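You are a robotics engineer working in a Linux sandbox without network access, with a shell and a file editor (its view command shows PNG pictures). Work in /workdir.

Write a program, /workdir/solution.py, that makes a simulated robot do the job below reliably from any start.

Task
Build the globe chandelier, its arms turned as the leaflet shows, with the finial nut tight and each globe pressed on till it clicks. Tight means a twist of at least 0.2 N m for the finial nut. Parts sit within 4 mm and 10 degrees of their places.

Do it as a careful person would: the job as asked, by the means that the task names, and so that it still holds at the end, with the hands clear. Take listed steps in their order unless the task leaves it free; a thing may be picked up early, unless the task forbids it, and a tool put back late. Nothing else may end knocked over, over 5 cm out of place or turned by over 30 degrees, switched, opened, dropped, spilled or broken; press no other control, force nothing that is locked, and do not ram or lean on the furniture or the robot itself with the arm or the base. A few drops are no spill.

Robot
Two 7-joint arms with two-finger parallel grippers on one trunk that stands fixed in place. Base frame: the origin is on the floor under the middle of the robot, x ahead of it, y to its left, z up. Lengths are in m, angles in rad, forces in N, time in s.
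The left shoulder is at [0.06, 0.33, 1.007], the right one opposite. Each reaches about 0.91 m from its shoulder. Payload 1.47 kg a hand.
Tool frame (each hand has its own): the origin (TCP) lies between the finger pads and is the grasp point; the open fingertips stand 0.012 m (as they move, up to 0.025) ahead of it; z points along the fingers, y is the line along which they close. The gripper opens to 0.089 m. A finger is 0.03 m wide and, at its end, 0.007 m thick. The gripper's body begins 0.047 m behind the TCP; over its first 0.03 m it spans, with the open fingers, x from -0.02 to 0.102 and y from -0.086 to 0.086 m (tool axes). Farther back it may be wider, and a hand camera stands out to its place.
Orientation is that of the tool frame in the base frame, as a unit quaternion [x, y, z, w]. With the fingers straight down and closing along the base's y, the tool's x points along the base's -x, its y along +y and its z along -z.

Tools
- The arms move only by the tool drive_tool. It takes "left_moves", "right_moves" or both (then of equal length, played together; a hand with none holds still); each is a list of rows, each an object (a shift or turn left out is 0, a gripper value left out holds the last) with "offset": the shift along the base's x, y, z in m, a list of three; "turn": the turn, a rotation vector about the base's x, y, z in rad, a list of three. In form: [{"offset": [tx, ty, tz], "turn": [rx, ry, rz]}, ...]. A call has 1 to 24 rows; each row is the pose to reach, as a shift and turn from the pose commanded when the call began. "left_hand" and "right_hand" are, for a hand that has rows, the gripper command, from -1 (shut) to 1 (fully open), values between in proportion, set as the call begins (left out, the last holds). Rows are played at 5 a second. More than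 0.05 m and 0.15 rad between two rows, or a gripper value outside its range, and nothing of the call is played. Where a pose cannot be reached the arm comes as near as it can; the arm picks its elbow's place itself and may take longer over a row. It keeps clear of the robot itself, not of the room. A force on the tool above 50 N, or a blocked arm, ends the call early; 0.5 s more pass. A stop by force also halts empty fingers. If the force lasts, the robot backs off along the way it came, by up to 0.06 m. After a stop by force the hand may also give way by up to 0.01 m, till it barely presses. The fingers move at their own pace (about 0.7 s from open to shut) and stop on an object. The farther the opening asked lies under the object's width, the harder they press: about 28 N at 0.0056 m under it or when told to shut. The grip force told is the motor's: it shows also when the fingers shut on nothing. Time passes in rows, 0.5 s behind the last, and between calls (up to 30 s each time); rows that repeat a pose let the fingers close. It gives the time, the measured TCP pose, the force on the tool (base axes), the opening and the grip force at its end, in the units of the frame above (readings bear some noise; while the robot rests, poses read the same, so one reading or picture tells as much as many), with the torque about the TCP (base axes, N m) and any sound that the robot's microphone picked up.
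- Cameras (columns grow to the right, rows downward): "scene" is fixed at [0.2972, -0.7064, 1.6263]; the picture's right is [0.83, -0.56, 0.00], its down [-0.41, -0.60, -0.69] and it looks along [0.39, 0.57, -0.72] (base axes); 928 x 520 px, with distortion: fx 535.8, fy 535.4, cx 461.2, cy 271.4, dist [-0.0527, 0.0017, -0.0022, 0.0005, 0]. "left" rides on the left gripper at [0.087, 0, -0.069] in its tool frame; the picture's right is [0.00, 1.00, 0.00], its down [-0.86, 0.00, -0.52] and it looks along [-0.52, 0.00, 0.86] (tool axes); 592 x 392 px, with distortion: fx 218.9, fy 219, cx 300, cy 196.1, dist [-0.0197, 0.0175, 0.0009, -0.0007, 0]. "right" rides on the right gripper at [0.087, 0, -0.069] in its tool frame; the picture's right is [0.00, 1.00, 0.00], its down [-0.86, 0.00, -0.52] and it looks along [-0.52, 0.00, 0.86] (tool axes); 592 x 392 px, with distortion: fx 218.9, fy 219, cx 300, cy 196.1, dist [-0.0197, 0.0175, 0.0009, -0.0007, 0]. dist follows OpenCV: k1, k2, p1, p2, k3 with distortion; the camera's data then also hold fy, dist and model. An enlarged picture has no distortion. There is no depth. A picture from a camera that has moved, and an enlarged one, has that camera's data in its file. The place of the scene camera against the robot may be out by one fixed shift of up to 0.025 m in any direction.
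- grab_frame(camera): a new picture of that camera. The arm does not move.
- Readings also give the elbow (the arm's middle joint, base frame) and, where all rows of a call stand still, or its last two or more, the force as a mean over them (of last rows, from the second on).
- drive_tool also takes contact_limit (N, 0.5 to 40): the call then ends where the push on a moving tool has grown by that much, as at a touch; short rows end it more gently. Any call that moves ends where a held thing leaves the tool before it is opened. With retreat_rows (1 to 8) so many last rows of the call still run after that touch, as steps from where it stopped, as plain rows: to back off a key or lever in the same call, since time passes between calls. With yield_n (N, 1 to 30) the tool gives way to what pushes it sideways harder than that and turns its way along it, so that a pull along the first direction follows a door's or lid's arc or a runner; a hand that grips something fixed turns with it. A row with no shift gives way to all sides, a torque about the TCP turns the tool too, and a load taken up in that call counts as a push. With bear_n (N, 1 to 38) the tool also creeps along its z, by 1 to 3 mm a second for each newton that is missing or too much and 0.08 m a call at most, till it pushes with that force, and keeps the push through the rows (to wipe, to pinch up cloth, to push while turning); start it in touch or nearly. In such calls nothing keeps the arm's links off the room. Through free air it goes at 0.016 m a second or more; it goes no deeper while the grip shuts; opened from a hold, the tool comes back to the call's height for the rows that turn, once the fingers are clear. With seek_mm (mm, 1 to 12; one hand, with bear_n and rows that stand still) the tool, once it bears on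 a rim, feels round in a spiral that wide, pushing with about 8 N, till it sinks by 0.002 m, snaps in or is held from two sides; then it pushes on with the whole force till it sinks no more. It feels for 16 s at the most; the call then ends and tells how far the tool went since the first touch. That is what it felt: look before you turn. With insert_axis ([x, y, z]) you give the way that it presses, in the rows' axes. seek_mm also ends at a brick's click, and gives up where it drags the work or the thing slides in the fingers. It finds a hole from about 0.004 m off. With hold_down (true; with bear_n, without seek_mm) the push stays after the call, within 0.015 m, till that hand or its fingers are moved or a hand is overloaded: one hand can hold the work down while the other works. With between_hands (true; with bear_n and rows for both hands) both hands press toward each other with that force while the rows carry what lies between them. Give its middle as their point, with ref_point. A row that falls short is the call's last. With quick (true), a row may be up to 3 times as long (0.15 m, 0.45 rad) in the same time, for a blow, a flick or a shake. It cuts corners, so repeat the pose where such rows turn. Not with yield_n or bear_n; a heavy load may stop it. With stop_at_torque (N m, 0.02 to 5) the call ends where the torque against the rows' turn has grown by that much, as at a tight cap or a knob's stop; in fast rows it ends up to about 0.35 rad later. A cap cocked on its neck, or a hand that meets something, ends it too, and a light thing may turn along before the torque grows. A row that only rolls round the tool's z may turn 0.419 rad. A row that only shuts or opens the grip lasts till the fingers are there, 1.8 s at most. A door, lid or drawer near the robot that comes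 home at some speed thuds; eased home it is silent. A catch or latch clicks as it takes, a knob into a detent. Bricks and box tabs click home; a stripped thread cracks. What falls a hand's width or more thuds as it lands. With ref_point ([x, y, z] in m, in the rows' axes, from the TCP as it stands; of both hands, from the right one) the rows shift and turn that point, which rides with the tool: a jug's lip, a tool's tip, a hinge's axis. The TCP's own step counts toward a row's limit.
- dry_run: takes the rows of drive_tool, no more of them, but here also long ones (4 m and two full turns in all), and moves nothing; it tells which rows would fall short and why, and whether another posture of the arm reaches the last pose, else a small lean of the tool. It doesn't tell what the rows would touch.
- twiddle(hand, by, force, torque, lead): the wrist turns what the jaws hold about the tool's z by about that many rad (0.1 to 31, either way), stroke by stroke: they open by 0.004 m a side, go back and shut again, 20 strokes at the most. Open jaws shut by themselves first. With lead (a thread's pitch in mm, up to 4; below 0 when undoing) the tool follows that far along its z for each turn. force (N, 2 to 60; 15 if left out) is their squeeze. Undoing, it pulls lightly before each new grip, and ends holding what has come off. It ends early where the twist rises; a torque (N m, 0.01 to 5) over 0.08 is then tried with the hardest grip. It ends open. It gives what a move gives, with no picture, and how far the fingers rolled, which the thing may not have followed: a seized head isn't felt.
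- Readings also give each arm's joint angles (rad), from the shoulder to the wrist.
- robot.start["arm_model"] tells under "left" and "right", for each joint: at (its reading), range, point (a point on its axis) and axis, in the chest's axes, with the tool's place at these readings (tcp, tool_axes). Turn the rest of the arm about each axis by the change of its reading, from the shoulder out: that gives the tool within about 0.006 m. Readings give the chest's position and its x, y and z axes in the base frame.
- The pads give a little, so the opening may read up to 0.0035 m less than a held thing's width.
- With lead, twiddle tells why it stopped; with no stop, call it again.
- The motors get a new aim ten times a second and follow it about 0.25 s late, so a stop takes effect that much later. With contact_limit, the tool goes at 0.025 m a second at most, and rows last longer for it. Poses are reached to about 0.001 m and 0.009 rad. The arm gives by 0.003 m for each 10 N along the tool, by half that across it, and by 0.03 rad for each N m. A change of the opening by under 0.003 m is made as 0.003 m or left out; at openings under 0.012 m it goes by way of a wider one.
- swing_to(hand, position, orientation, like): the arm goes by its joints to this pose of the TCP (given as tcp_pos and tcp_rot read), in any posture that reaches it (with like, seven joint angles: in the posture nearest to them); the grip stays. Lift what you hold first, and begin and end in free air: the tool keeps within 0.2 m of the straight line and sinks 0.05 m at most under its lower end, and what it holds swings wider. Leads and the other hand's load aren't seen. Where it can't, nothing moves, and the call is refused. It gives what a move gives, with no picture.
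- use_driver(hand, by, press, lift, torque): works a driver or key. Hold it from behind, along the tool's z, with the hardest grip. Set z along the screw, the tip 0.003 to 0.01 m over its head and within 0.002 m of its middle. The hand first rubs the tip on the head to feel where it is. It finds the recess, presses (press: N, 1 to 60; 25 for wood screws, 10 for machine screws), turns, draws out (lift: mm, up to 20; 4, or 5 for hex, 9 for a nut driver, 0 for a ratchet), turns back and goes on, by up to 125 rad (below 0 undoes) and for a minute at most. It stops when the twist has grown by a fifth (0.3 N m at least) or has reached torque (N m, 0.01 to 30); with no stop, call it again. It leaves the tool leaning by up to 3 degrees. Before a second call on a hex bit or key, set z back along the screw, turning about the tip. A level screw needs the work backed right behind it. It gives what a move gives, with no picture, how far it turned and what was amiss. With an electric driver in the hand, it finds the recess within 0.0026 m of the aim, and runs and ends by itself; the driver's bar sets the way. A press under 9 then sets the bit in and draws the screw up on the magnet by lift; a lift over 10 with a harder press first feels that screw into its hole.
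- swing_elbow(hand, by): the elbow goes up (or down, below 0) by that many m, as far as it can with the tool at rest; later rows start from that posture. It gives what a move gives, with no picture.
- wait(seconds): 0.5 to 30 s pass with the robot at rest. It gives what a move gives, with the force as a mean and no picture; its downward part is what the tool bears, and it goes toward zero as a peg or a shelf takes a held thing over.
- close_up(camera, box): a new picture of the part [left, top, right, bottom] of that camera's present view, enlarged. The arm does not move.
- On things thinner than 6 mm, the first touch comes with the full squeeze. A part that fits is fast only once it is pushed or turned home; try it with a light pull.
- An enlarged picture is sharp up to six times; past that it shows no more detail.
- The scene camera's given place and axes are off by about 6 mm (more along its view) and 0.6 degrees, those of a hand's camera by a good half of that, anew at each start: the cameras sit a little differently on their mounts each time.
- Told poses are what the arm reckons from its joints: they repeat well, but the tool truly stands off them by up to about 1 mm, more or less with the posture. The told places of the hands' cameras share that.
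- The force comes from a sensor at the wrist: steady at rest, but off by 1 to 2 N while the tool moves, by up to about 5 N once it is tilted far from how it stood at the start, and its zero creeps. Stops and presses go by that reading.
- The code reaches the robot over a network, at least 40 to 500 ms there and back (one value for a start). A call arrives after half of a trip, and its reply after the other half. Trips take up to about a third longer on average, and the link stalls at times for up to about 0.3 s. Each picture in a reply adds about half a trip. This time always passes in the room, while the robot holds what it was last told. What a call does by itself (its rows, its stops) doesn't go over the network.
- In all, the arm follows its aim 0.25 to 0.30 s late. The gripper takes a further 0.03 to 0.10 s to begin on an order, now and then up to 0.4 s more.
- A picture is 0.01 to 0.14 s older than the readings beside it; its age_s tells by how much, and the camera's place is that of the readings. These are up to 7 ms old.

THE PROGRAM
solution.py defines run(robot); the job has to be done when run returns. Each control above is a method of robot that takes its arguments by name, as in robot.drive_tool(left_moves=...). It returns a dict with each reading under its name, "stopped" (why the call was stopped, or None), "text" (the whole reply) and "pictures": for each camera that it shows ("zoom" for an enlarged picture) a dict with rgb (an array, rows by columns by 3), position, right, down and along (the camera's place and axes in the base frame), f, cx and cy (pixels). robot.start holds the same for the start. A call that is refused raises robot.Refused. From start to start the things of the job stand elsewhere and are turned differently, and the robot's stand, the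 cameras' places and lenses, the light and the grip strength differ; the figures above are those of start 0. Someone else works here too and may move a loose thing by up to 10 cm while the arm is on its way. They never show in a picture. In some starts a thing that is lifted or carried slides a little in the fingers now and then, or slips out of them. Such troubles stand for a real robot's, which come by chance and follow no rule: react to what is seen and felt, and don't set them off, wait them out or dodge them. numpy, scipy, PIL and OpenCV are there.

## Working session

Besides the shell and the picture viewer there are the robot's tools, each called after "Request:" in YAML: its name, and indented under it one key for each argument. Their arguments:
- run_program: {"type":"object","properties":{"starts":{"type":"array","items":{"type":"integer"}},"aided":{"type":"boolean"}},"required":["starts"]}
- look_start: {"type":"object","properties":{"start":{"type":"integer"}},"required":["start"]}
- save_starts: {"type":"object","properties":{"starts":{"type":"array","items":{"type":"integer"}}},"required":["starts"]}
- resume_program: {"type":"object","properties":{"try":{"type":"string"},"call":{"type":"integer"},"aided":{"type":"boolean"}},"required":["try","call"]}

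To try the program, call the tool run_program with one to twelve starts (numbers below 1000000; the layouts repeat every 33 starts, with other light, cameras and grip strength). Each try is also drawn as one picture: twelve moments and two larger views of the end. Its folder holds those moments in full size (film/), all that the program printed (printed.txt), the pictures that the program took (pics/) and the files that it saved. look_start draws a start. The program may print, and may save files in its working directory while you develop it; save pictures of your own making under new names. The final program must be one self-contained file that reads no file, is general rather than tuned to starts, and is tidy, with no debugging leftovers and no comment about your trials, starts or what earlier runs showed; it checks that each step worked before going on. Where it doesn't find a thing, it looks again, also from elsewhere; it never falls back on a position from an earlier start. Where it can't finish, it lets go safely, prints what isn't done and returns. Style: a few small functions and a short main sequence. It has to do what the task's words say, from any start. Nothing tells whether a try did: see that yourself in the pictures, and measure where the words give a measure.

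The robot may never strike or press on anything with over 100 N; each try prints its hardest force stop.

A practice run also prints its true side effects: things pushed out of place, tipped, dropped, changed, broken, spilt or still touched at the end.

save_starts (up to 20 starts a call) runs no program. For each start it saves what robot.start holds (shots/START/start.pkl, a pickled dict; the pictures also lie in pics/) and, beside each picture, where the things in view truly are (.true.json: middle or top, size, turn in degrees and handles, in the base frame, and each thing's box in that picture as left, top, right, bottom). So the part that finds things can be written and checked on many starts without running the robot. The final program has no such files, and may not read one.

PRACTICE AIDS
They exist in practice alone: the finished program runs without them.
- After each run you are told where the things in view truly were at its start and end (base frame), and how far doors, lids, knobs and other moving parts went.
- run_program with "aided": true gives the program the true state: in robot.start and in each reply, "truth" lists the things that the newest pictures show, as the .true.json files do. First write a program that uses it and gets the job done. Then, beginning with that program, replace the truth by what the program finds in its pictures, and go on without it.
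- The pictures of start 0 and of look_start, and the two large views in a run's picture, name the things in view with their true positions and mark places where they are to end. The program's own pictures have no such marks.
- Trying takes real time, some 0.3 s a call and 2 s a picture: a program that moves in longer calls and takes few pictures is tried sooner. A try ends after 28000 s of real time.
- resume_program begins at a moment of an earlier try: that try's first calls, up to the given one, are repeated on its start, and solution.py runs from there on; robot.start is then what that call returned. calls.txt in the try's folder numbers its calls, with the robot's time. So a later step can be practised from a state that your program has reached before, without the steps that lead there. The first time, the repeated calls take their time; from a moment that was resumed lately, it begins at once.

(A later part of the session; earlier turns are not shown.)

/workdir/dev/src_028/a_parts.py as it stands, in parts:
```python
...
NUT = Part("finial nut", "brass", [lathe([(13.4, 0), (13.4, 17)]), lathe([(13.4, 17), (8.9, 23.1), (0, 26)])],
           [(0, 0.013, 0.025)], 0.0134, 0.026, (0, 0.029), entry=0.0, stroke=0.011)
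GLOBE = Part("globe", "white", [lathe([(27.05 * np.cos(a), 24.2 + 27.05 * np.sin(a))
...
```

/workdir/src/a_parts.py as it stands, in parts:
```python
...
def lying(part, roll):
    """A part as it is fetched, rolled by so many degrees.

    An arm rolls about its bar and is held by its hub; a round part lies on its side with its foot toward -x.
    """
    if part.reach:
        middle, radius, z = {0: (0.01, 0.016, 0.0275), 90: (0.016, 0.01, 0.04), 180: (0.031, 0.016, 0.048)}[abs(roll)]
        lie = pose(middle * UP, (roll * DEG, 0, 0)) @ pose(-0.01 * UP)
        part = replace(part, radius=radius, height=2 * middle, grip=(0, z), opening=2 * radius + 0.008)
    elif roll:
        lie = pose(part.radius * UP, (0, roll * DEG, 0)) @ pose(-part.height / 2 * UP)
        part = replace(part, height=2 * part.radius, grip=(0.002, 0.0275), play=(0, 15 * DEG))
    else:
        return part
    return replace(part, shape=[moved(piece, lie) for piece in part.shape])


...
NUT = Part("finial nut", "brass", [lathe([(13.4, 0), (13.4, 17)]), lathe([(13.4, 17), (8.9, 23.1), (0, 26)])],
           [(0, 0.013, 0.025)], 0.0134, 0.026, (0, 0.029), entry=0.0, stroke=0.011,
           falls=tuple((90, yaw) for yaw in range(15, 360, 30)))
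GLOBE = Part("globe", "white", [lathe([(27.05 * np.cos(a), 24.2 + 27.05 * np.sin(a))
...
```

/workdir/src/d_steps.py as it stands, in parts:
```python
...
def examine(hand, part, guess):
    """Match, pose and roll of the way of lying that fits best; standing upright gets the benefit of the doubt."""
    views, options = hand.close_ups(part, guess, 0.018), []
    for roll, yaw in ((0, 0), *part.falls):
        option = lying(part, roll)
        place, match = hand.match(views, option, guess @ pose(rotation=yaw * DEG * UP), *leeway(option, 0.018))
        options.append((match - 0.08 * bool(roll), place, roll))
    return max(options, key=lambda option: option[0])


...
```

Request:
run_program:
  starts: [0,5,9,14]
  aided: true

```text
start 0: the program ran to its end; ended at 353 s after 194 calls; force stops 0; side effects: none; picture: runs/029_start0/film.png
truly, at the start (base frame, m): chandelier stem middle [0.739, 0.041, 0.835], turned -73.0 degrees; long brass arm middle [0.69, 0.315, 0.76], turned -2.0 degrees; spacer sleeve middle [0.576, -0.455, 0.755], turned -101.0 degrees; medium brass arm middle [0.728, 0.425, 0.76], turned 7.0 degrees; spacer sleeve middle [0.71, -0.396, 0.755], turned -92.0 degrees; short brass arm middle [0.673, 0.242, 0.76], turned 8.0 degrees; opal globe middle [0.569, -0.25, 0.775], turned -90.0 degrees; opal globe middle [0.654, -0.25, 0.775], turned -90.0 degrees; opal globe middle [0.739, -0.25, 0.775], turned -90.0 degrees; opal globe middle [0.569, -0.335, 0.775], turned -90.0 degrees; opal globe middle [0.654, -0.335, 0.775], turned -90.0 degrees; opal globe middle [0.739, -0.335, 0.775], turned -90.0 degrees; finial nut middle [0.758, -0.461, 0.753], turned -103.0 degrees
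truly, at the end (base frame, m): chandelier stem middle [0.574, -0.05, 0.835], turned -80.0 degrees; long brass arm middle [0.69, 0.315, 0.76], turned -2.0 degrees; spacer sleeve middle [0.576, -0.455, 0.755], turned -101.0 degrees; medium brass arm middle [0.728, 0.425, 0.76], turned 7.0 degrees; spacer sleeve middle [0.71, -0.396, 0.755], turned -92.0 degrees; short brass arm middle [0.673, 0.242, 0.76], turned 8.0 degrees; opal globe middle [0.569, -0.25, 0.775], turned -90.0 degrees; opal globe middle [0.654, -0.25, 0.775], turned -90.0 degrees; opal globe middle [0.739, -0.25, 0.775], turned -90.0 degrees; opal globe middle [0.569, -0.335, 0.775], turned -90.0 degrees; opal globe middle [0.654, -0.335, 0.775], turned -90.0 degrees; opal globe middle [0.739, -0.335, 0.775], turned -90.0 degrees; finial nut middle [0.707, -0.487, 0.753], turned 73.0 degrees; leaflet middle [0.902, -0.393, 0.873], turned -90.0 degrees

start 5: the program ran to its end; ended at 397 s after 295 calls; force stops 0; side effects: none; picture: runs/029_start5/film.png
truly, at the start (base frame, m): chandelier stem middle [0.737, 0.005, 0.835], turned -77.0 degrees; long brass arm middle [0.754, 0.306, 0.76], turned -1.0 degrees; spacer sleeve middle [0.549, -0.448, 0.755], turned -65.0 degrees; medium brass arm middle [0.668, 0.429, 0.76], turned 22.0 degrees; spacer sleeve middle [0.729, -0.403, 0.755], turned -81.0 degrees; short brass arm middle [0.677, 0.204, 0.76], turned -16.0 degrees; opal globe middle [0.569, -0.25, 0.775], turned -90.0 degrees; opal globe middle [0.654, -0.25, 0.775], turned -90.0 degrees; opal globe middle [0.739, -0.25, 0.775], turned -90.0 degrees; opal globe middle [0.569, -0.335, 0.775], turned -90.0 degrees; opal globe middle [0.654, -0.335, 0.775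], turned -90.0 degrees; opal globe middle [0.739, -0.335, 0.775], turned -90.0 degrees; finial nut middle [0.736, -0.461, 0.753], turned -88.0 degrees
truly, at the end (base frame, m): chandelier stem middle [0.569, -0.049, 0.835], turned -80.0 degrees; long brass arm middle [0.754, 0.306, 0.76], turned -1.0 degrees; spacer sleeve middle [0.549, -0.448, 0.755], turned -65.0 degrees; medium brass arm middle [0.668, 0.429, 0.76], turned 22.0 degrees; spacer sleeve middle [0.729, -0.403, 0.755], turned -81.0 degrees; short brass arm middle [0.677, 0.204, 0.76], turned -16.0 degrees; opal globe middle [0.569, -0.25, 0.775], turned -90.0 degrees; opal globe middle [0.654, -0.25, 0.775], turned -90.0 degrees; opal globe middle [0.739, -0.25, 0.775], turned -90.0 degrees; opal globe middle [0.569, -0.335, 0.775], turned -90.0 degrees; opal globe middle [0.654, -0.335, 0.775], turned -90.0 degrees; opal globe middle [0.739, -0.335, 0.775], turned -90.0 degrees; finial nut middle [0.732, -0.485, 0.753], turned 17.0 degrees; leaflet middle [0.969, -0.406, 0.873], turned -90.0 degrees

start 9: the program ran to its end; ended at 838 s after 519 calls; force stops 0; side effects: none; picture: runs/029_start9/film.png
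truly, at the start (base frame, m): chandelier stem middle [0.682, 0.025, 0.835], turned -83.0 degrees; long brass arm middle [0.699, 0.305, 0.76], turned 5.0 degrees; spacer sleeve middle [0.567, -0.441, 0.755], turned -61.0 degrees; medium brass arm middle [0.641, 0.409, 0.76], turned 3.0 degrees; spacer sleeve middle [0.715, -0.439, 0.755], turned -66.0 degrees; short brass arm middle [0.734, 0.228, 0.76], turned 4.0 degrees; opal globe middle [0.569, -0.25, 0.775], turned -90.0 degrees; opal globe middle [0.654, -0.25, 0.775], turned -90.0 degrees; opal globe middle [0.739, -0.25, 0.775], turned -90.0 degrees; opal globe middle [0.569, -0.335, 0.775], turned -90.0 degrees; opal globe middle [0.654, -0.335, 0.775], turned -90.0 degrees; opal globe middle [0.739, -0.335, 0.775], turned -90.0 degrees; finial nut middle [0.77, -0.443, 0.753], turned -79.0 degrees
truly, at the end (base frame, m): chandelier stem middle [0.568, -0.049, 0.835], turned -79.0 degrees; long brass arm middle [0.699, 0.305, 0.76], turned 5.0 degrees; spacer sleeve middle [0.568, -0.05, 0.815], turned -51.0 degrees; medium brass arm middle [0.641, 0.409, 0.76], turned 3.0 degrees; spacer sleeve middle [0.627, -0.551, 0.755], turned -62.0 degrees; short brass arm middle [0.734, 0.228, 0.76], turned 4.0 degrees; opal globe middle [0.569, -0.25, 0.775], turned -90.0 degrees; opal globe middle [0.654, -0.25, 0.775], turned -90.0 degrees; opal globe middle [0.739, -0.25, 0.775], turned -90.0 degrees; opal globe middle [0.569, -0.335, 0.775], turned -90.0 degrees; opal globe middle [0.654, -0.335, 0.775], turned -90.0 degrees; opal globe middle [0.739, -0.335, 0.775], turned -90.0 degrees; finial nut middle [0.703, -0.581, 0.753], turned -62.0 degrees
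519 838s done

start 14: the program ran to its end; ended at 663 s after 460 calls; force stops 0; side effects: none; picture: runs/029_start14/film.png
truly, at the start (base frame, m): chandelier stem middle [0.69, -0.008, 0.835], turned -103.0 degrees; long brass arm middle [0.73, 0.303, 0.76], turned 0.0 degrees; spacer sleeve middle [0.53, -0.417, 0.755], turned -117.0 degrees; medium brass arm middle [0.743, 0.413, 0.76], turned 5.0 degrees; spacer sleeve middle [0.644, -0.423, 0.755], turned -109.0 degrees; short brass arm middle [0.703, 0.136, 0.76], turned 8.0 degrees; opal globe middle [0.569, -0.25, 0.775], turned -90.0 degrees; opal globe middle [0.654, -0.25, 0.775], turned -90.0 degrees; opal globe middle [0.739, -0.25, 0.775], turned -90.0 degrees; opal globe middle [0.569, -0.335, 0.775], turned -90.0 degrees; opal globe middle [0.654, -0.335, 0.775], turned -90.0 degrees; opal globe middle [0.739, -0.335, 0.775], turned -90.0 degrees; finial nut middle [0.716, -0.446, 0.753], turned -90.0 degrees
truly, at the end (base frame, m): chandelier stem middle [0.572, -0.049, 0.835], turned -80.0 degrees; long brass arm middle [0.73, 0.303, 0.76], turned 0.0 degrees; spacer sleeve middle [0.551, -0.543, 0.755], turned 71.0 degrees; medium brass arm middle [0.743, 0.413, 0.76], turned 5.0 degrees; spacer sleeve middle [0.572, -0.05, 0.815], turned -97.0 degrees; short brass arm middle [0.637, 0.044, 0.757], turned -46.0 degrees; opal globe middle [0.569, -0.25, 0.775], turned -90.0 degrees; opal globe middle [0.654, -0.25, 0.775], turned -90.0 degrees; opal globe middle [0.739, -0.25, 0.775], turned -90.0 degrees; opal globe middle [0.569, -0.335, 0.775], turned -90.0 degrees; opal globe middle [0.654, -0.335, 0.775], turned -90.0 degrees; opal globe middle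 [0.739, -0.335, 0.775], turned -90.0 degrees; finial nut middle [0.654, -0.498, 0.754], turned -124.0 degrees
460 663s done
```

```bash
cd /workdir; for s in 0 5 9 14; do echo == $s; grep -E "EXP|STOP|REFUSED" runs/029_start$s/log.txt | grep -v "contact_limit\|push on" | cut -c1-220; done
```

```text
== 0
60 108s   r take<fetch [ 0.7528 -0.4625  0.8467] y169 l30.4 F [-0.3, 0.5, -0.2] T [-0.08, -0.06, -0.05] g 0.0 q -0.0 0.7 -0.2 STOP stopped in row 5 (right hand): the held thing left the tool; the commanded pose is now th
62 111s EXP failed finial nut 0 the finial nut is not in the fingers
82 153s   r set_down<fetch [ 0.7091 -0.4663  0.7737] y171 l30.1 F [-0.2, 0.5, 0.2] T [-0.05, -0.02, -0.03] g 0.0269 q -0.1 0.7 -0.6 STOP stopped in row 11 (right hand): the force on the tool changed by as much as was ask
101 185s EXP taken finial nut 1 [('finial n', [0.716, -0.464, 0.833], -98.0, 0)]
111 207s EXP dropped [('finial n', [0.707, -0.487, 0.753], 73.0, 152)]
121 223s REFUSED swing_to it found no way there; nothing moved
121 223s EXP failed finial nut 0 the right hand's order was refused: it found no way there; nothing moved
134 244s REFUSED swing_to it found no way there; nothing moved
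134 244s EXP failed finial nut 1 the right hand's order was refused: it found no way there; nothing moved
143 259s REFUSED swing_to it found no way there; nothing moved
143 259s EXP failed finial nut 2 the right hand's order was refused: it found no way there; nothing moved
153 278s REFUSED swing_to it found no way there; nothing moved
153 278s EXP failed finial nut 3 the right hand's order was refused: it found no way there; nothing moved
170 308s EXP failed finial nut 4 the finial nut is not in the fingers
188 340s EXP failed finial nut 5 the finial nut is not in the fingers
194 353s EXP lost [('finial n', [0.707, -0.487, 0.753], 73.0, 152)]
== 5
65 93s EXP taken finial nut 0 [('finial n', [0.737, -0.461, 0.833], -88.0, 0)]
75 110s EXP dropped [('finial n', [0.724, -0.475, 0.753], -17.0, 127)]
94 130s REFUSED swing_to it found no way there; nothing moved
94 130s EXP failed finial nut 0 the right hand's order was refused: it found no way there; nothing moved
134 175s EXP failed finial nut 1 the finial nut is not in the fingers
175 232s EXP failed finial nut 2 the finial nut is not in the fingers
217 286s EXP failed finial nut 3 the finial nut is not in the fingers
251 332s REFUSED swing_to it found no way there; nothing moved
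251 332s EXP failed finial nut 4 the right hand's order was refused: it found no way there; nothing moved
289 386s EXP failed finial nut 5 the finial nut is not in the fingers
295 397s EXP lost [('finial n', [0.732, -0.485, 0.753], 17.0, 127)]
== 9
66 110s   r set_down<fetch [ 0.6985 -0.5058  0.7732] y171 l30.0 F [0.2, -0.6, 0.1] T [0.06, -0.01, 0.05] g 0.0268 q -0.2 0.7 -0.5 STOP stopped in row 12 (right hand): the force on the tool changed by as much as was asked
85 140s EXP taken finial nut 0 [('finial n', [0.705, -0.506, 0.833], -83.0, 0)]
96 164s EXP dropped [('finial n', [0.683, -0.526, 0.753], -76.0, 127)]
125 203s REFUSED swing_to it found no way there; nothing moved
125 203s EXP failed finial nut 0 the right hand's order was refused: it found no way there; nothing moved
157 250s REFUSED swing_to it found no way there; nothing moved
157 250s EXP failed finial nut 1 the right hand's order was refused: it found no way there; nothing moved
187 294s REFUSED swing_to it found no way there; nothing moved
187 294s EXP failed finial nut 2 the right hand's order was refused: it found no way there; nothing moved
228 363s   r set_down<fetch [ 0.6618 -0.5154  0.7715] y-69 l35.2 F [0.1, -1.2, 0.2] T [0.18, 0.03, 0.04] g 0.0268 q -0.2 0.7 -1.3 STOP stopped in row 12 (right hand): the force on the tool changed by as much as was asked
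259 406s EXP taken finial nut 3 [('finial n', [0.677, -0.555, 0.833], 56.0, 180)]
270 430s EXP dropped [('finial n', [0.703, -0.581, 0.753], -62.0, 127)]
276 437s REFUSED swing_to it found no way there; nothing moved
276 437s EXP failed finial nut 0 the right hand's order was refused: it found no way there; nothing moved
285 450s REFUSED swing_to it found no way there; nothing moved
285 450s EXP failed finial nut 1 the right hand's order was refused: it found no way there; nothing moved
313 490s EXP failed finial nut 2 the finial nut is not where it should be
341 532s EXP failed finial nut 3 the finial nut is not where it should be
361 563s EXP failed finial nut 4 the finial nut is not where it should be
381 596s EXP failed finial nut 5 the finial nut is not where it should be
397 621s EXP taken sleeve 0 [('spacer s', [0.567, -0.441, 0.835], -61.0, 0), ('spacer s', [0.715, -0.439, 0.755], -66.0, 0)]
423 662s EXP taken sleeve 0 [('spacer s', [0.568, -0.05, 0.815], -51.0, 0), ('spacer s', [0.715, -0.439, 0.835], -67.0, 0)]
433 685s EXP dropped [('spacer s', [0.568, -0.05, 0.815], -51.0, 0), ('spacer s', [0.714, -0.469, 0.752], 93.0, 90)]
450 715s   r set_down<fetch [ 0.6292 -0.5347  0.7752] y-90 l34.6 F [0.5, -1.4, 0.4] T [0.21, 0.06, -0.04] g 0.0235 q -2.4 -1.2 -2.0 STOP stopped in row 10 (right hand): the force on the tool changed by as much as was ask
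468 744s EXP taken sleeve 0 [('spacer s', [0.568, -0.05, 0.815], -51.0, 0), ('spacer s', [0.626, -0.538, 0.835], -88.0, 0)]
478 767s EXP dropped [('spacer s', [0.568, -0.05, 0.815], -51.0, 0), ('spacer s', [0.625, -0.563, 0.752], -45.0, 90)]
494 795s   r set_down<fetch [ 0.6248 -0.5502  0.7744] y-90 l35.2 F [0.5, -0.9, 0.2] T [0.13, 0.07, -0.05] g 0.024 q 0.1 0.7 -1.3 STOP stopped in row 11 (right hand): the force on the tool changed by as much as was asked;
512 823s EXP taken sleeve 0 [('spacer s', [0.568, -0.05, 0.815], -51.0, 0), ('spacer s', [0.628, -0.552, 0.835], -62.0, 0)]
515 831s   r set_down<stand_clear [ 0.6271 -0.5514  0.7758] y-60 l0.1 F [0.2, -1.2, 0.2] T [0.17, 0.05, 0.0] g 0.024 q -0.2 0.7 -2.6 STOP stopped in row 11 (right hand): the force on the tool changed by as much as was as
== 14
61 83s EXP taken finial nut 0 [('finial n', [0.715, -0.446, 0.832], -90.0, 0)]
71 102s EXP dropped [('finial n', [0.676, -0.454, 0.753], 8.0, 180)]
85 117s EXP taken finial nut 0 [('finial n', [0.676, -0.454, 0.833], 8.0, 180)]
96 140s EXP dropped [('finial n', [0.669, -0.484, 0.753], -158.0, 127)]
127 175s EXP failed finial nut 0 the finial nut is not where it should be
160 220s   r set_down<fetch [0.575  0.0902 0.7776] y179 l29.5 F [0.2, -0.1, 0.1] T [0.06, -0.07, 0.02] g 0.0272 q 1.1 0.8 1.2 STOP stopped in row 11 (right hand): the force on the tool changed by as much as was asked; th
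202 275s EXP failed finial nut 1 the finial nut does not sit right in the fingers
205 282s   r set_down<stand_clear [0.583  0.0892 0.7699] y30 l0.2 F [0.6, -0.1, 0.8] T [0.03, 0.14, 0.0] g 0.0275 q 0.7 0.9 -3.0 STOP stopped in row 12 (right hand): the force on the tool changed by as much as was asked;
219 305s EXP failed finial nut 2 the finial nut is not where it should be
229 323s EXP failed finial nut 3 the finial nut is not where it should be
259 368s EXP failed finial nut 4 the finial nut does not sit right in the fingers
261 372s   r travel<set_down [0.5842 0.0901 0.8024] y30 l0.1 F [0.5, 0.1, 1.1] T [-0.02, 0.08, -0.01] g 0.0 q 0.3 1.0 -2.8 STOP stopped in row 7 (right hand): the held thing left the tool; the commanded pose is now the m
305 430s   r set_down<fetch [ 0.6627 -0.4854  0.7734] y-116 l34.9 F [0.7, 0.0, 0.9] T [0.03, 0.02, -0.02] g 0.026 q 0.2 1.0 -1.1 STOP stopped in row 11 (right hand): the force on the tool changed by as much as was asked;
321 450s REFUSED swing_to it found no way there; nothing moved
321 450s EXP failed finial nut 5 the right hand's order was refused: it found no way there; nothing moved
337 471s EXP taken sleeve 0 [('spacer s', [0.53, -0.417, 0.755], -117.0, 0), ('spacer s', [0.643, -0.423, 0.835], -108.0, 0)]
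365 514s EXP taken sleeve 0 [('spacer s', [0.53, -0.416, 0.835], -117.0, 0), ('spacer s', [0.572, -0.05, 0.815], -97.0, 0)]
376 536s EXP dropped [('spacer s', [0.519, -0.431, 0.752], 119.0, 90), ('spacer s', [0.572, -0.05, 0.815], -97.0, 0)]
392 561s   r set_down<fetch [ 0.5395 -0.534   0.772 ] y-90 l34.6 F [0.3, 0.0, 1.3] T [0.09, 0.03, -0.01] g 0.0231 q 0.4 0.6 -1.2 STOP stopped in row 11 (right hand): the force on the tool changed by as much as was asked;
410 585s EXP taken sleeve 0 [('spacer s', [0.54, -0.543, 0.835], 135.0, 0), ('spacer s', [0.572, -0.05, 0.815], -97.0, 0)]
419 602s EXP dropped [('spacer s', [0.551, -0.557, 0.752], -20.0, 90), ('spacer s', [0.572, -0.05, 0.815], -97.0, 0)]
435 626s   r set_down<fetch [ 0.5503 -0.541   0.775 ] y-90 l35.0 F [0.3, 0.1, 0.8] T [0.07, 0.03, -0.01] g 0.0231 q 0.1 0.5 -1.1 STOP stopped in row 10 (right hand): the force on the tool changed by as much as was asked;
453 651s EXP taken sleeve 0 [('spacer s', [0.551, -0.543, 0.835], 71.0, 0), ('spacer s', [0.572, -0.05, 0.815], -97.0, 0)]
456 657s   r set_down<stand_clear [ 0.5516 -0.5403  0.7763] y-90 l0.2 F [0.7, -0.1, 1.1] T [0.01, 0.1, 0.02] g 0.0236 q -0.1 0.5 -2.1 STOP stopped in row 11 (right hand): the force on the tool changed by as much as was a
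```

```bash
cd /workdir; python - <<'EOF'
def sub(f, old, new):
    s = open(f).read(); assert s.count(old) == 1, (f, old, s.count(old)); open(f, 'w').write(s.replace(old, new))
a, c, d = 'src/a_parts.py', 'src/c_hand.py', 'src/d_steps.py'
sub(a, ''', stroke=0.011,
           falls=tuple((90, yaw) for yaw in range(15, 360, 30)))''', ''', stroke=0.011)''')
sub(a, 'a round part lies on its side with its foot toward -x.', 'a sleeve lies on its side with its foot toward -x.')
sub(d, '''that fits best; standing upright gets the benefit of the doubt."""''', '''that fits best near a guess."""''')
sub(d, '(match - 0.08 * bool(roll), place, roll)', '(match, place, roll)')
EOF
dev/build.sh dev; rm -rf dev/src_030; cp -r src dev/src_030
```

```text
1125 solution.py
```

Request:
run_program:
  starts: [912003,576457,131071,262147,314159,271828,161803,141421,173205,223607,446688,690069]
  aided: true

```text
start 912003: the program ran to its end; ended at 1044 s after 581 calls; force stops 0; side effects: none; picture: runs/030_start912003/film.png
truly, at the start (base frame, m): chandelier stem middle [0.733, 0.046, 0.835], turned -109.0 degrees; long brass arm middle [0.692, 0.318, 0.76], turned -2.0 degrees; spacer sleeve middle [0.535, -0.417, 0.755], turned -75.0 degrees; medium brass arm middle [0.734, 0.429, 0.76], turned 25.0 degrees; spacer sleeve middle [0.586, -0.414, 0.755], turned -62.0 degrees; short brass arm middle [0.691, 0.22, 0.76], turned -9.0 degrees; opal globe middle [0.569, -0.25, 0.775], turned -90.0 degrees; opal globe middle [0.654, -0.25, 0.775], turned -90.0 degrees; opal globe middle [0.739, -0.25, 0.775], turned -90.0 degrees; opal globe middle [0.569, -0.335, 0.775], turned -90.0 degrees; opal globe middle [0.654, -0.335, 0.775], turned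 -90.0 degrees; opal globe middle [0.739, -0.335, 0.775], turned -90.0 degrees; finial nut middle [0.734, -0.422, 0.753], turned -87.0 degrees
truly, at the end (base frame, m): chandelier stem middle [0.577, -0.046, 0.835], turned -80.0 degrees; long brass arm middle [0.577, -0.046, 0.82], turned -80.0 degrees; medium brass arm middle [0.577, -0.046, 0.87], turned -20.0 degrees; spacer sleeve middle [0.577, -0.046, 0.835], turned -168.0 degrees; short brass arm middle [0.577, -0.046, 0.92], turned 39.0 degrees; opal globe middle [0.551, 0.102, 0.849], turned 130.0 degrees; opal globe middle [0.603, -0.193, 0.849], turned -80.0 degrees; opal globe middle [0.469, -0.006, 0.899], turned 166.0 degrees; opal globe middle [0.685, -0.085, 0.899], turned 40.0 degrees; opal globe middle [0.515, -0.096, 0.949], turned -123.0 degrees; opal globe middle [0.639, 0.005, 0.949], turned 40.0 degrees; finial nut middle [0.577, -0.046, 0.933], turned -96.0 degrees
143 228s Trying again: the medium arm is not in the fingers.
228 358s Trying again: the short arm is not in the fingers.
299 604s The finial nut is tight at 0.33 N m.
579 1040s The chandelier is built, and every globe has clicked.

start 576457: the program ran to its end; ended at 949 s after 555 calls; force stops 0; side effects: none; picture: runs/030_start576457/film.png
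truly, at the start (base frame, m): chandelier stem middle [0.705, 0.043, 0.835], turned -83.0 degrees; long brass arm middle [0.682, 0.301, 0.76], turned -4.0 degrees; spacer sleeve middle [0.66, -0.475, 0.755], turned -110.0 degrees; medium brass arm middle [0.755, 0.429, 0.76], turned 32.0 degrees; spacer sleeve middle [0.597, -0.407, 0.755], turned -99.0 degrees; short brass arm middle [0.71, 0.196, 0.76], turned -12.0 degrees; opal globe middle [0.567, -0.25, 0.775], turned -90.0 degrees; opal globe middle [0.654, -0.25, 0.775], turned -90.0 degrees; opal globe middle [0.739, -0.25, 0.775], turned -90.0 degrees; opal globe middle [0.568, -0.334, 0.775], turned -98.0 degrees; opal globe middle [0.654, -0.335, 0.775], turned -90.0 degrees; opal globe middle [0.739, -0.335, 0.775], turned -90.0 degrees; finial nut middle [0.817, -0.444, 0.753], turned -109.0 degrees
truly, at the end (base frame, m): chandelier stem middle [0.57, -0.049, 0.835], turned -79.0 degrees; long brass arm middle [0.57, -0.049, 0.82], turned -79.0 degrees; spacer sleeve middle [0.57, -0.05, 0.835], turned -89.0 degrees; medium brass arm middle [0.57, -0.05, 0.87], turned -19.0 degrees; short brass arm middle [0.569, -0.049, 0.92], turned 40.0 degrees; opal globe middle [0.541, 0.098, 0.849], turned 135.0 degrees; opal globe middle [0.598, -0.197, 0.849], turned -80.0 degrees; opal globe middle [0.461, -0.012, 0.899], turned 162.0 degrees; opal globe middle [0.679, -0.087, 0.899], turned -28.0 degrees; opal globe middle [0.63, 0.003, 0.949], turned 41.0 degrees
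271 540s The finial nut is tight at 0.33 N m.
553 945s The chandelier is built, and every globe has clicked.

start 131071: the program ran to its end; ended at 1068 s after 580 calls; force stops 0; side effects: none; picture: runs/030_start131071/film.png
truly, at the start (base frame, m): chandelier stem middle [0.669, 0.013, 0.835], turned -89.0 degrees; long brass arm middle [0.811, 0.323, 0.76], turned -2.0 degrees; spacer sleeve middle [0.573, -0.418, 0.755], turned -77.0 degrees; medium brass arm middle [0.682, 0.431, 0.76], turned 7.0 degrees; spacer sleeve middle [0.768, -0.432, 0.755], turned -93.0 degrees; short brass arm middle [0.612, 0.224, 0.76], turned -18.0 degrees; opal globe middle [0.569, -0.25, 0.775], turned -90.0 degrees; opal globe middle [0.654, -0.25, 0.775], turned -90.0 degrees; opal globe middle [0.739, -0.25, 0.775], turned -90.0 degrees; opal globe middle [0.569, -0.335, 0.775], turned -90.0 degrees; opal globe middle [0.654, -0.335, 0.775], turned -90.0 degrees; opal globe middle [0.739, -0.335, 0.775], turned -90.0 degrees; finial nut middle [0.825, -0.397, 0.753], turned -94.0 degrees
truly, at the end (base frame, m): chandelier stem middle [0.579, -0.048, 0.835], turned -80.0 degrees; long brass arm middle [0.579, -0.048, 0.82], turned -81.0 degrees; spacer sleeve middle [0.58, -0.048, 0.885], turned -67.0 degrees; medium brass arm middle [0.579, -0.048, 0.87], turned -20.0 degrees; spacer sleeve middle [0.579, -0.048, 0.835], turned -85.0 degrees; short brass arm middle [0.579, -0.048, 0.92], turned 40.0 degrees; opal globe middle [0.555, 0.1, 0.849], turned 130.0 degrees; opal globe middle [0.603, -0.196, 0.849], turned -76.0 degrees; opal globe middle [0.472, -0.008, 0.899], turned 169.0 degrees; opal globe middle [0.687, -0.088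, 0.899], turned 40.0 degrees; opal globe middle [0.518, -0.099, 0.949], turned -124.0 degrees; opal globe middle [0.641, 0.003, 0.949], turned 40.0 degrees; finial nut middle [0.579, -0.048, 0.933], turned -108.0 degrees
299 619s The finial nut is tight at 0.33 N m.
578 1064s The chandelier is built, and every globe has clicked.

start 262147: the program ran to its end; ended at 1225 s after 641 calls; force stops 0; side effects: none; picture: runs/030_start262147/film.png
truly, at the start (base frame, m): chandelier stem middle [0.669, 0.013, 0.835], turned -89.0 degrees; long brass arm middle [0.811, 0.323, 0.76], turned -2.0 degrees; spacer sleeve middle [0.573, -0.418, 0.755], turned -77.0 degrees; medium brass arm middle [0.682, 0.431, 0.76], turned 7.0 degrees; spacer sleeve middle [0.768, -0.432, 0.755], turned -93.0 degrees; short brass arm middle [0.612, 0.224, 0.76], turned -18.0 degrees; opal globe middle [0.569, -0.25, 0.775], turned -90.0 degrees; opal globe middle [0.654, -0.25, 0.775], turned -90.0 degrees; opal globe middle [0.739, -0.25, 0.775], turned -90.0 degrees; opal globe middle [0.569, -0.335, 0.775], turned -90.0 degrees; opal globe middle [0.654, -0.335, 0.775], turned -90.0 degrees; opal globe middle [0.739, -0.335, 0.775], turned -90.0 degrees; finial nut middle [0.825, -0.397, 0.753], turned -94.0 degrees
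truly, at the end (base frame, m): chandelier stem middle [0.562, -0.052, 0.835], turned -80.0 degrees; long brass arm middle [0.562, -0.052, 0.82], turned -80.0 degrees; spacer sleeve middle [0.562, -0.052, 0.885], turned -151.0 degrees; medium brass arm middle [0.562, -0.052, 0.87], turned -20.0 degrees; spacer sleeve middle [0.562, -0.052, 0.835], turned -87.0 degrees; short brass arm middle [0.562, -0.052, 0.92], turned 40.0 degrees; opal globe middle [0.535, 0.096, 0.849], turned 130.0 degrees; opal globe middle [0.589, -0.199, 0.849], turned -80.0 degrees; opal globe middle [0.454, -0.013, 0.899], turned 161.0 degrees; opal globe middle [0.67, -0.091, 0.899], turned 40.0 degrees; opal globe middle [0.501, -0.103, 0.949], turned 176.0 degrees; opal globe middle [0.623, -0.001, 0.949], turned 41.0 degrees; finial nut middle [0.562, -0.052, 0.933], turned -104.0 degrees
196 333s Trying again: the sleeve is not in the fingers.
216 366s Trying again: the sleeve is not in the fingers.
234 394s Trying again: the sleeve is not where it should be.
245 413s Trying again: the sleeve is not where it should be.
365 756s The finial nut is tight at 0.33 N m.
639 1220s The chandelier is built, and every globe has clicked.

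start 314159: the program ran to its end; ended at 981 s after 557 calls; force stops 0; side effects: none; picture: runs/030_start314159/film.png
truly, at the start (base frame, m): chandelier stem middle [0.682, 0.015, 0.835], turned -73.0 degrees; long brass arm middle [0.686, 0.305, 0.76], turned -4.0 degrees; spacer sleeve middle [0.559, -0.4, 0.755], turned -81.0 degrees; medium brass arm middle [0.688, 0.386, 0.76], turned 2.0 degrees; spacer sleeve middle [0.631, -0.454, 0.755], turned -72.0 degrees; short brass arm middle [0.634, 0.208, 0.76], turned 14.0 degrees; opal globe middle [0.569, -0.25, 0.775], turned -90.0 degrees; opal globe middle [0.654, -0.25, 0.775], turned -90.0 degrees; opal globe middle [0.739, -0.25, 0.775], turned -90.0 degrees; opal globe middle [0.569, -0.335, 0.775], turned -90.0 degrees; opal globe middle [0.654, -0.335, 0.775], turned -90.0 degrees; opal globe middle [0.739, -0.335, 0.775], turned -90.0 degrees; finial nut middle [0.736, -0.424, 0.753], turned -57.0 degrees
truly, at the end (base frame, m): chandelier stem middle [0.569, -0.05, 0.835], turned -80.0 degrees; long brass arm middle [0.569, -0.05, 0.82], turned -81.0 degrees; spacer sleeve middle [0.569, -0.05, 0.885], turned 111.0 degrees; medium brass arm middle [0.569, -0.05, 0.87], turned -20.0 degrees; spacer sleeve middle [0.57, -0.05, 0.835], turned -130.0 degrees; short brass arm middle [0.569, -0.05, 0.92], turned -140.0 degrees; opal globe middle [0.545, 0.098, 0.849], turned 130.0 degrees; opal globe middle [0.594, -0.198, 0.849], turned -80.0 degrees; opal globe middle [0.461, -0.011, 0.899], turned 161.0 degrees; opal globe middle [0.678, -0.089, 0.899], turned 39.0 degrees; opal globe middle [0.507, -0.101, 0.949], turned -125.0 degrees; opal globe middle [0.631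, 0.001, 0.949], turned 40.0 degrees; finial nut middle [0.569, -0.05, 0.933], turned -67.0 degrees
110 168s Trying again: the sleeve is not in the fingers.
275 558s The finial nut is tight at 0.33 N m.
555 977s The chandelier is built, and every globe has clicked.

start 271828: the program ran to its end; ended at 1020 s after 541 calls; force stops 0; side effects: none; picture: runs/030_start271828/film.png
truly, at the start (base frame, m): chandelier stem middle [0.7, 0.038, 0.835], turned -102.0 degrees; long brass arm middle [0.697, 0.312, 0.76], turned 4.0 degrees; spacer sleeve middle [0.582, -0.442, 0.755], turned -81.0 degrees; medium brass arm middle [0.661, 0.413, 0.76], turned -12.0 degrees; spacer sleeve middle [0.665, -0.412, 0.755], turned -59.0 degrees; short brass arm middle [0.707, 0.227, 0.76], turned 12.0 degrees; opal globe middle [0.569, -0.25, 0.775], turned -90.0 degrees; opal globe middle [0.654, -0.25, 0.775], turned -90.0 degrees; opal globe middle [0.739, -0.25, 0.775], turned -90.0 degrees; opal globe middle [0.569, -0.335, 0.775], turned -90.0 degrees; opal globe middle [0.654, -0.335, 0.775], turned -90.0 degrees; opal globe middle [0.739, -0.335, 0.775], turned -90.0 degrees; finial nut middle [0.738, -0.427, 0.753], turned -117.0 degrees
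truly, at the end (base frame, m): chandelier stem middle [0.575, -0.051, 0.835], turned -80.0 degrees; long brass arm middle [0.576, -0.051, 0.82], turned -80.0 degrees; medium brass arm middle [0.575, -0.051, 0.87], turned -20.0 degrees; spacer sleeve middle [0.575, -0.051, 0.835], turned -67.0 degrees; short brass arm middle [0.576, -0.051, 0.92], turned 40.0 degrees; opal globe middle [0.551, 0.097, 0.849], turned 131.0 degrees; opal globe middle [0.6, -0.199, 0.849], turned -80.0 degrees; opal globe middle [0.467, -0.011, 0.899], turned 166.0 degrees; opal globe middle [0.683, -0.091, 0.899], turned 10.0 degrees; opal globe middle [0.637, 0.001, 0.949], turned 41.0 degrees
256 559s The finial nut is tight at 0.33 N m.
539 1016s The chandelier is built, and every globe has clicked.

start 161803: the program ran to its end; ended at 960 s after 529 calls; force stops 0; side effects: none; picture: runs/030_start161803/film.png
truly, at the start (base frame, m): chandelier stem middle [0.694, 0.026, 0.835], turned -72.0 degrees; long brass arm middle [0.752, 0.324, 0.76], turned -1.0 degrees; spacer sleeve middle [0.571, -0.409, 0.755], turned -77.0 degrees; medium brass arm middle [0.656, 0.418, 0.76], turned 16.0 degrees; spacer sleeve middle [0.645, -0.401, 0.755], turned -95.0 degrees; short brass arm middle [0.763, 0.199, 0.76], turned 14.0 degrees; opal globe middle [0.569, -0.25, 0.775], turned -90.0 degrees; opal globe middle [0.654, -0.249, 0.775], turned -97.0 degrees; opal globe middle [0.739, -0.25, 0.775], turned -90.0 degrees; opal globe middle [0.569, -0.335, 0.775], turned -90.0 degrees; opal globe middle [0.654, -0.335, 0.775], turned -90.0 degrees; opal globe middle [0.739, -0.335, 0.775], turned -90.0 degrees; finial nut middle [0.727, -0.427, 0.753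], turned -67.0 degrees
truly, at the end (base frame, m): chandelier stem middle [0.568, -0.05, 0.835], turned -80.0 degrees; long brass arm middle [0.569, -0.05, 0.82], turned -80.0 degrees; medium brass arm middle [0.569, -0.05, 0.87], turned -20.0 degrees; short brass arm middle [0.568, -0.05, 0.92], turned 39.0 degrees; opal globe middle [0.542, 0.098, 0.849], turned 129.0 degrees; opal globe middle [0.595, -0.198, 0.849], turned -89.0 degrees; opal globe middle [0.461, -0.01, 0.899], turned 160.0 degrees; opal globe middle [0.676, -0.09, 0.899], turned 39.0 degrees; opal globe middle [0.63, 0.001, 0.949], turned 40.0 degrees; finial nut middle [0.568, -0.05, 0.933], turned -177.0 degrees
246 530s The finial nut is tight at 0.33 N m.
527 956s The chandelier is built, and every globe has clicked.

start 141421: the program ran to its end; ended at 973 s after 574 calls; force stops 0; side effects: none; picture: runs/030_start141421/film.png
truly, at the start (base frame, m): chandelier stem middle [0.699, 0.023, 0.835], turned -109.0 degrees; long brass arm middle [0.697, 0.329, 0.76], turned 1.0 degrees; spacer sleeve middle [0.574, -0.415, 0.755], turned -93.0 degrees; medium brass arm middle [0.632, 0.415, 0.76], turned 0.0 degrees; spacer sleeve middle [0.665, -0.44, 0.755], turned -98.0 degrees; short brass arm middle [0.618, 0.243, 0.76], turned 13.0 degrees; opal globe middle [0.569, -0.25, 0.775], turned -90.0 degrees; opal globe middle [0.654, -0.25, 0.775], turned -90.0 degrees; opal globe middle [0.739, -0.25, 0.775], turned -90.0 degrees; opal globe middle [0.569, -0.335, 0.775], turned -90.0 degrees; opal globe middle [0.654, -0.335, 0.775], turned -90.0 degrees; opal globe middle [0.739, -0.335, 0.775], turned -90.0 degrees; finial nut middle [0.795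, -0.422, 0.753], turned -62.0 degrees
truly, at the end (base frame, m): chandelier stem middle [0.578, -0.049, 0.835], turned -80.0 degrees; long brass arm middle [0.578, -0.049, 0.82], turned -80.0 degrees; spacer sleeve middle [0.579, -0.05, 0.885], turned -83.0 degrees; medium brass arm middle [0.578, -0.049, 0.87], turned -20.0 degrees; spacer sleeve middle [0.579, -0.049, 0.835], turned -96.0 degrees; short brass arm middle [0.578, -0.049, 0.92], turned 40.0 degrees; opal globe middle [0.552, 0.099, 0.849], turned 130.0 degrees; opal globe middle [0.604, -0.197, 0.849], turned -79.0 degrees; opal globe middle [0.47, -0.01, 0.899], turned 161.0 degrees; opal globe middle [0.687, -0.088, 0.899], turned 46.0 degrees; opal globe middle [0.639, 0.003, 0.949], turned 35.0 degrees; finial nut middle [0.578, -0.049, 0.933], turned -63.0 degrees
258 364s Trying again: the finial nut is not in the fingers.
292 557s The finial nut is tight at 0.33 N m.
572 968s The chandelier is built, and every globe has clicked.

start 173205: the program ran to its end; ended at 1124 s after 533 calls; force stops 0; side effects: none; picture: runs/030_start173205/film.png
truly, at the start (base frame, m): chandelier stem middle [0.721, -0.042, 0.835], turned -67.0 degrees; long brass arm middle [0.786, 0.317, 0.76], turned -4.0 degrees; spacer sleeve middle [0.522, -0.428, 0.755], turned -65.0 degrees; medium brass arm middle [0.725, 0.414, 0.76], turned 11.0 degrees; spacer sleeve middle [0.668, -0.423, 0.755], turned -125.0 degrees; short brass arm middle [0.616, 0.14, 0.76], turned -11.0 degrees; opal globe middle [0.569, -0.25, 0.775], turned -90.0 degrees; opal globe middle [0.654, -0.25, 0.775], turned -90.0 degrees; opal globe middle [0.739, -0.25, 0.775], turned -90.0 degrees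; opal globe middle [0.569, -0.335, 0.775], turned -90.0 degrees; opal globe middle [0.654, -0.335, 0.775], turned -90.0 degrees; opal globe middle [0.739, -0.335, 0.775], turned -90.0 degrees; finial nut middle [0.718, -0.411, 0.753], turned -71.0 degrees
truly, at the end (base frame, m): chandelier stem middle [0.574, -0.052, 0.835], turned -80.0 degrees; long brass arm middle [0.574, -0.052, 0.82], turned -81.0 degrees; spacer sleeve middle [0.574, -0.052, 0.885], turned -114.0 degrees; medium brass arm middle [0.574, -0.052, 0.87], turned -20.0 degrees; spacer sleeve middle [0.574, -0.052, 0.835], turned 124.0 degrees; short brass arm middle [0.574, -0.052, 0.92], turned -140.0 degrees; opal globe middle [0.55, 0.096, 0.849], turned 130.0 degrees; opal globe middle [0.599, -0.2, 0.849], turned -80.0 degrees; opal globe middle [0.465, -0.013, 0.899], turned 161.0 degrees; opal globe middle [0.682, -0.09, 0.899], turned 39.0 degrees; opal globe middle [0.635, 0.0, 0.949], turned 41.0 degrees; finial nut middle [0.574, -0.052, 0.933], turned -81.0 degrees
253 605s The finial nut is tight at 0.33 N m.
531 1119s The chandelier is built, and every globe has clicked.

start 223607: the program ran to its end; ended at 1101 s after 537 calls; force stops 0; side effects: none; picture: runs/030_start223607/film.png
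truly, at the start (base frame, m): chandelier stem middle [0.682, 0.014, 0.835], turned -73.0 degrees; long brass arm middle [0.686, 0.304, 0.76], turned -4.0 degrees; spacer sleeve middle [0.559, -0.4, 0.755], turned -81.0 degrees; medium brass arm middle [0.689, 0.386, 0.76], turned 2.0 degrees; spacer sleeve middle [0.63, -0.454, 0.755], turned -72.0 degrees; short brass arm middle [0.634, 0.207, 0.76], turned 14.0 degrees; opal globe middle [0.569, -0.25, 0.775], turned -90.0 degrees; opal globe middle [0.654, -0.25, 0.775], turned -90.0 degrees; opal globe middle [0.739, -0.25, 0.775], turned -90.0 degrees; opal globe middle [0.569, -0.335, 0.775], turned -90.0 degrees; opal globe middle [0.654, -0.335, 0.775], turned -90.0 degrees; opal globe middle [0.739, -0.335, 0.775], turned -90.0 degrees; finial nut middle [0.736, -0.425, 0.753], turned -57.0 degrees
truly, at the end (base frame, m): chandelier stem middle [0.573, -0.05, 0.835], turned -80.0 degrees; long brass arm middle [0.573, -0.05, 0.82], turned -81.0 degrees; spacer sleeve middle [0.573, -0.05, 0.885], turned 111.0 degrees; medium brass arm middle [0.573, -0.05, 0.87], turned -21.0 degrees; spacer sleeve middle [0.573, -0.049, 0.835], turned -75.0 degrees; short brass arm middle [0.573, -0.05, 0.92], turned -143.0 degrees; opal globe middle [0.549, 0.098, 0.849], turned 95.0 degrees; opal globe middle [0.597, -0.198, 0.849], turned -76.0 degrees; opal globe middle [0.466, -0.009, 0.899], turned 160.0 degrees; opal globe middle [0.681, -0.091, 0.899], turned 39.0 degrees; opal globe middle [0.637, -0.001, 0.949], turned 40.0 degrees; finial nut middle [0.573, -0.05, 0.933], turned -68.0 degrees
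257 599s The finial nut is tight at 0.33 N m.
535 1096s The chandelier is built, and every globe has clicked.

start 446688: the program ran to its end; ended at 993 s after 575 calls; force stops 0; side effects: none; picture: runs/030_start446688/film.png
truly, at the start (base frame, m): chandelier stem middle [0.739, 0.041, 0.835], turned -73.0 degrees; long brass arm middle [0.69, 0.315, 0.76], turned -2.0 degrees; spacer sleeve middle [0.576, -0.455, 0.755], turned -101.0 degrees; medium brass arm middle [0.728, 0.425, 0.76], turned 7.0 degrees; spacer sleeve middle [0.71, -0.396, 0.755], turned -92.0 degrees; short brass arm middle [0.673, 0.242, 0.76], turned 8.0 degrees; opal globe middle [0.569, -0.25, 0.775], turned -90.0 degrees; opal globe middle [0.654, -0.25, 0.775], turned -90.0 degrees; opal globe middle [0.739, -0.25, 0.775], turned -90.0 degrees; opal globe middle [0.569, -0.335, 0.775], turned -90.0 degrees; opal globe middle [0.654, -0.335, 0.775], turned -90.0 degrees; opal globe middle [0.739, -0.335, 0.775], turned -90.0 degrees; finial nut middle [0.758, -0.461, 0.753], turned -103.0 degrees
truly, at the end (base frame, m): chandelier stem middle [0.569, -0.05, 0.835], turned -80.0 degrees; long brass arm middle [0.569, -0.05, 0.82], turned -80.0 degrees; spacer sleeve middle [0.57, -0.05, 0.835], turned -101.0 degrees; medium brass arm middle [0.57, -0.05, 0.87], turned -20.0 degrees; short brass arm middle [0.57, -0.05, 0.92], turned 40.0 degrees; opal globe middle [0.544, 0.098, 0.849], turned 130.0 degrees; opal globe middle [0.595, -0.198, 0.849], turned -80.0 degrees; opal globe middle [0.462, -0.009, 0.899], turned -169.0 degrees; opal globe middle [0.677, -0.09, 0.899], turned 39.0 degrees; opal globe middle [0.631, 0.001, 0.949], turned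 100.0 degrees
256 377s Trying again: a move stopped in row 5 (right hand): the held thing left the tool; the comm
290 565s The finial nut is tight at 0.33 N m.
573 989s The chandelier is built, and every globe has clicked.

start 690069: the program ran to its end; ended at 1004 s after 553 calls; force stops 0; side effects: none; picture: runs/030_start690069/film.png
truly, at the start (base frame, m): chandelier stem middle [0.709, -0.031, 0.835], turned -84.0 degrees; long brass arm middle [0.689, 0.302, 0.76], turned -3.0 degrees; spacer sleeve middle [0.704, -0.473, 0.755], turned -70.0 degrees; medium brass arm middle [0.633, 0.392, 0.76], turned 14.0 degrees; spacer sleeve middle [0.651, -0.46, 0.755], turned -85.0 degrees; short brass arm middle [0.603, 0.182, 0.76], turned -9.0 degrees; opal globe middle [0.569, -0.25, 0.775], turned -90.0 degrees; opal globe middle [0.654, -0.25, 0.775], turned -90.0 degrees; opal globe middle [0.739, -0.25, 0.775], turned -90.0 degrees; opal globe middle [0.569, -0.335, 0.775], turned -90.0 degrees; opal globe middle [0.654, -0.335, 0.775], turned -90.0 degrees; opal globe middle [0.739, -0.335, 0.775], turned -90.0 degrees; finial nut middle [0.825, -0.329, 0.753], turned -99.0 degrees; leaflet middle [0.981, -0.303, 0.873], turned -92.0 degrees
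truly, at the end (base frame, m): chandelier stem middle [0.572, -0.049, 0.835], turned -79.0 degrees; long brass arm middle [0.572, -0.049, 0.82], turned -79.0 degrees; spacer sleeve middle [0.573, -0.049, 0.885], turned -62.0 degrees; medium brass arm middle [0.572, -0.049, 0.87], turned -19.0 degrees; spacer sleeve middle [0.573, -0.049, 0.835], turned -121.0 degrees; short brass arm middle [0.572, -0.049, 0.92], turned -139.0 degrees; opal globe middle [0.543, 0.098, 0.849], turned 131.0 degrees; opal globe middle [0.601, -0.196, 0.849], turned -79.0 degrees; opal globe middle [0.463, -0.012, 0.899], turned 162.0 degrees; opal globe middle [0.681, -0.087, 0.899], turned 40.0 degrees; opal globe middle [0.512, -0.101, 0.949], turned -115.0 degrees; opal globe middle [0.633, 0.003, 0.949], turned 33.0 degrees; finial nut middle [0.572, -0.049, 0.933], turned -112.0 degrees
272 568s The finial nut is tight at 0.33 N m.
551 999s The chandelier is built, and every globe has clicked.
```

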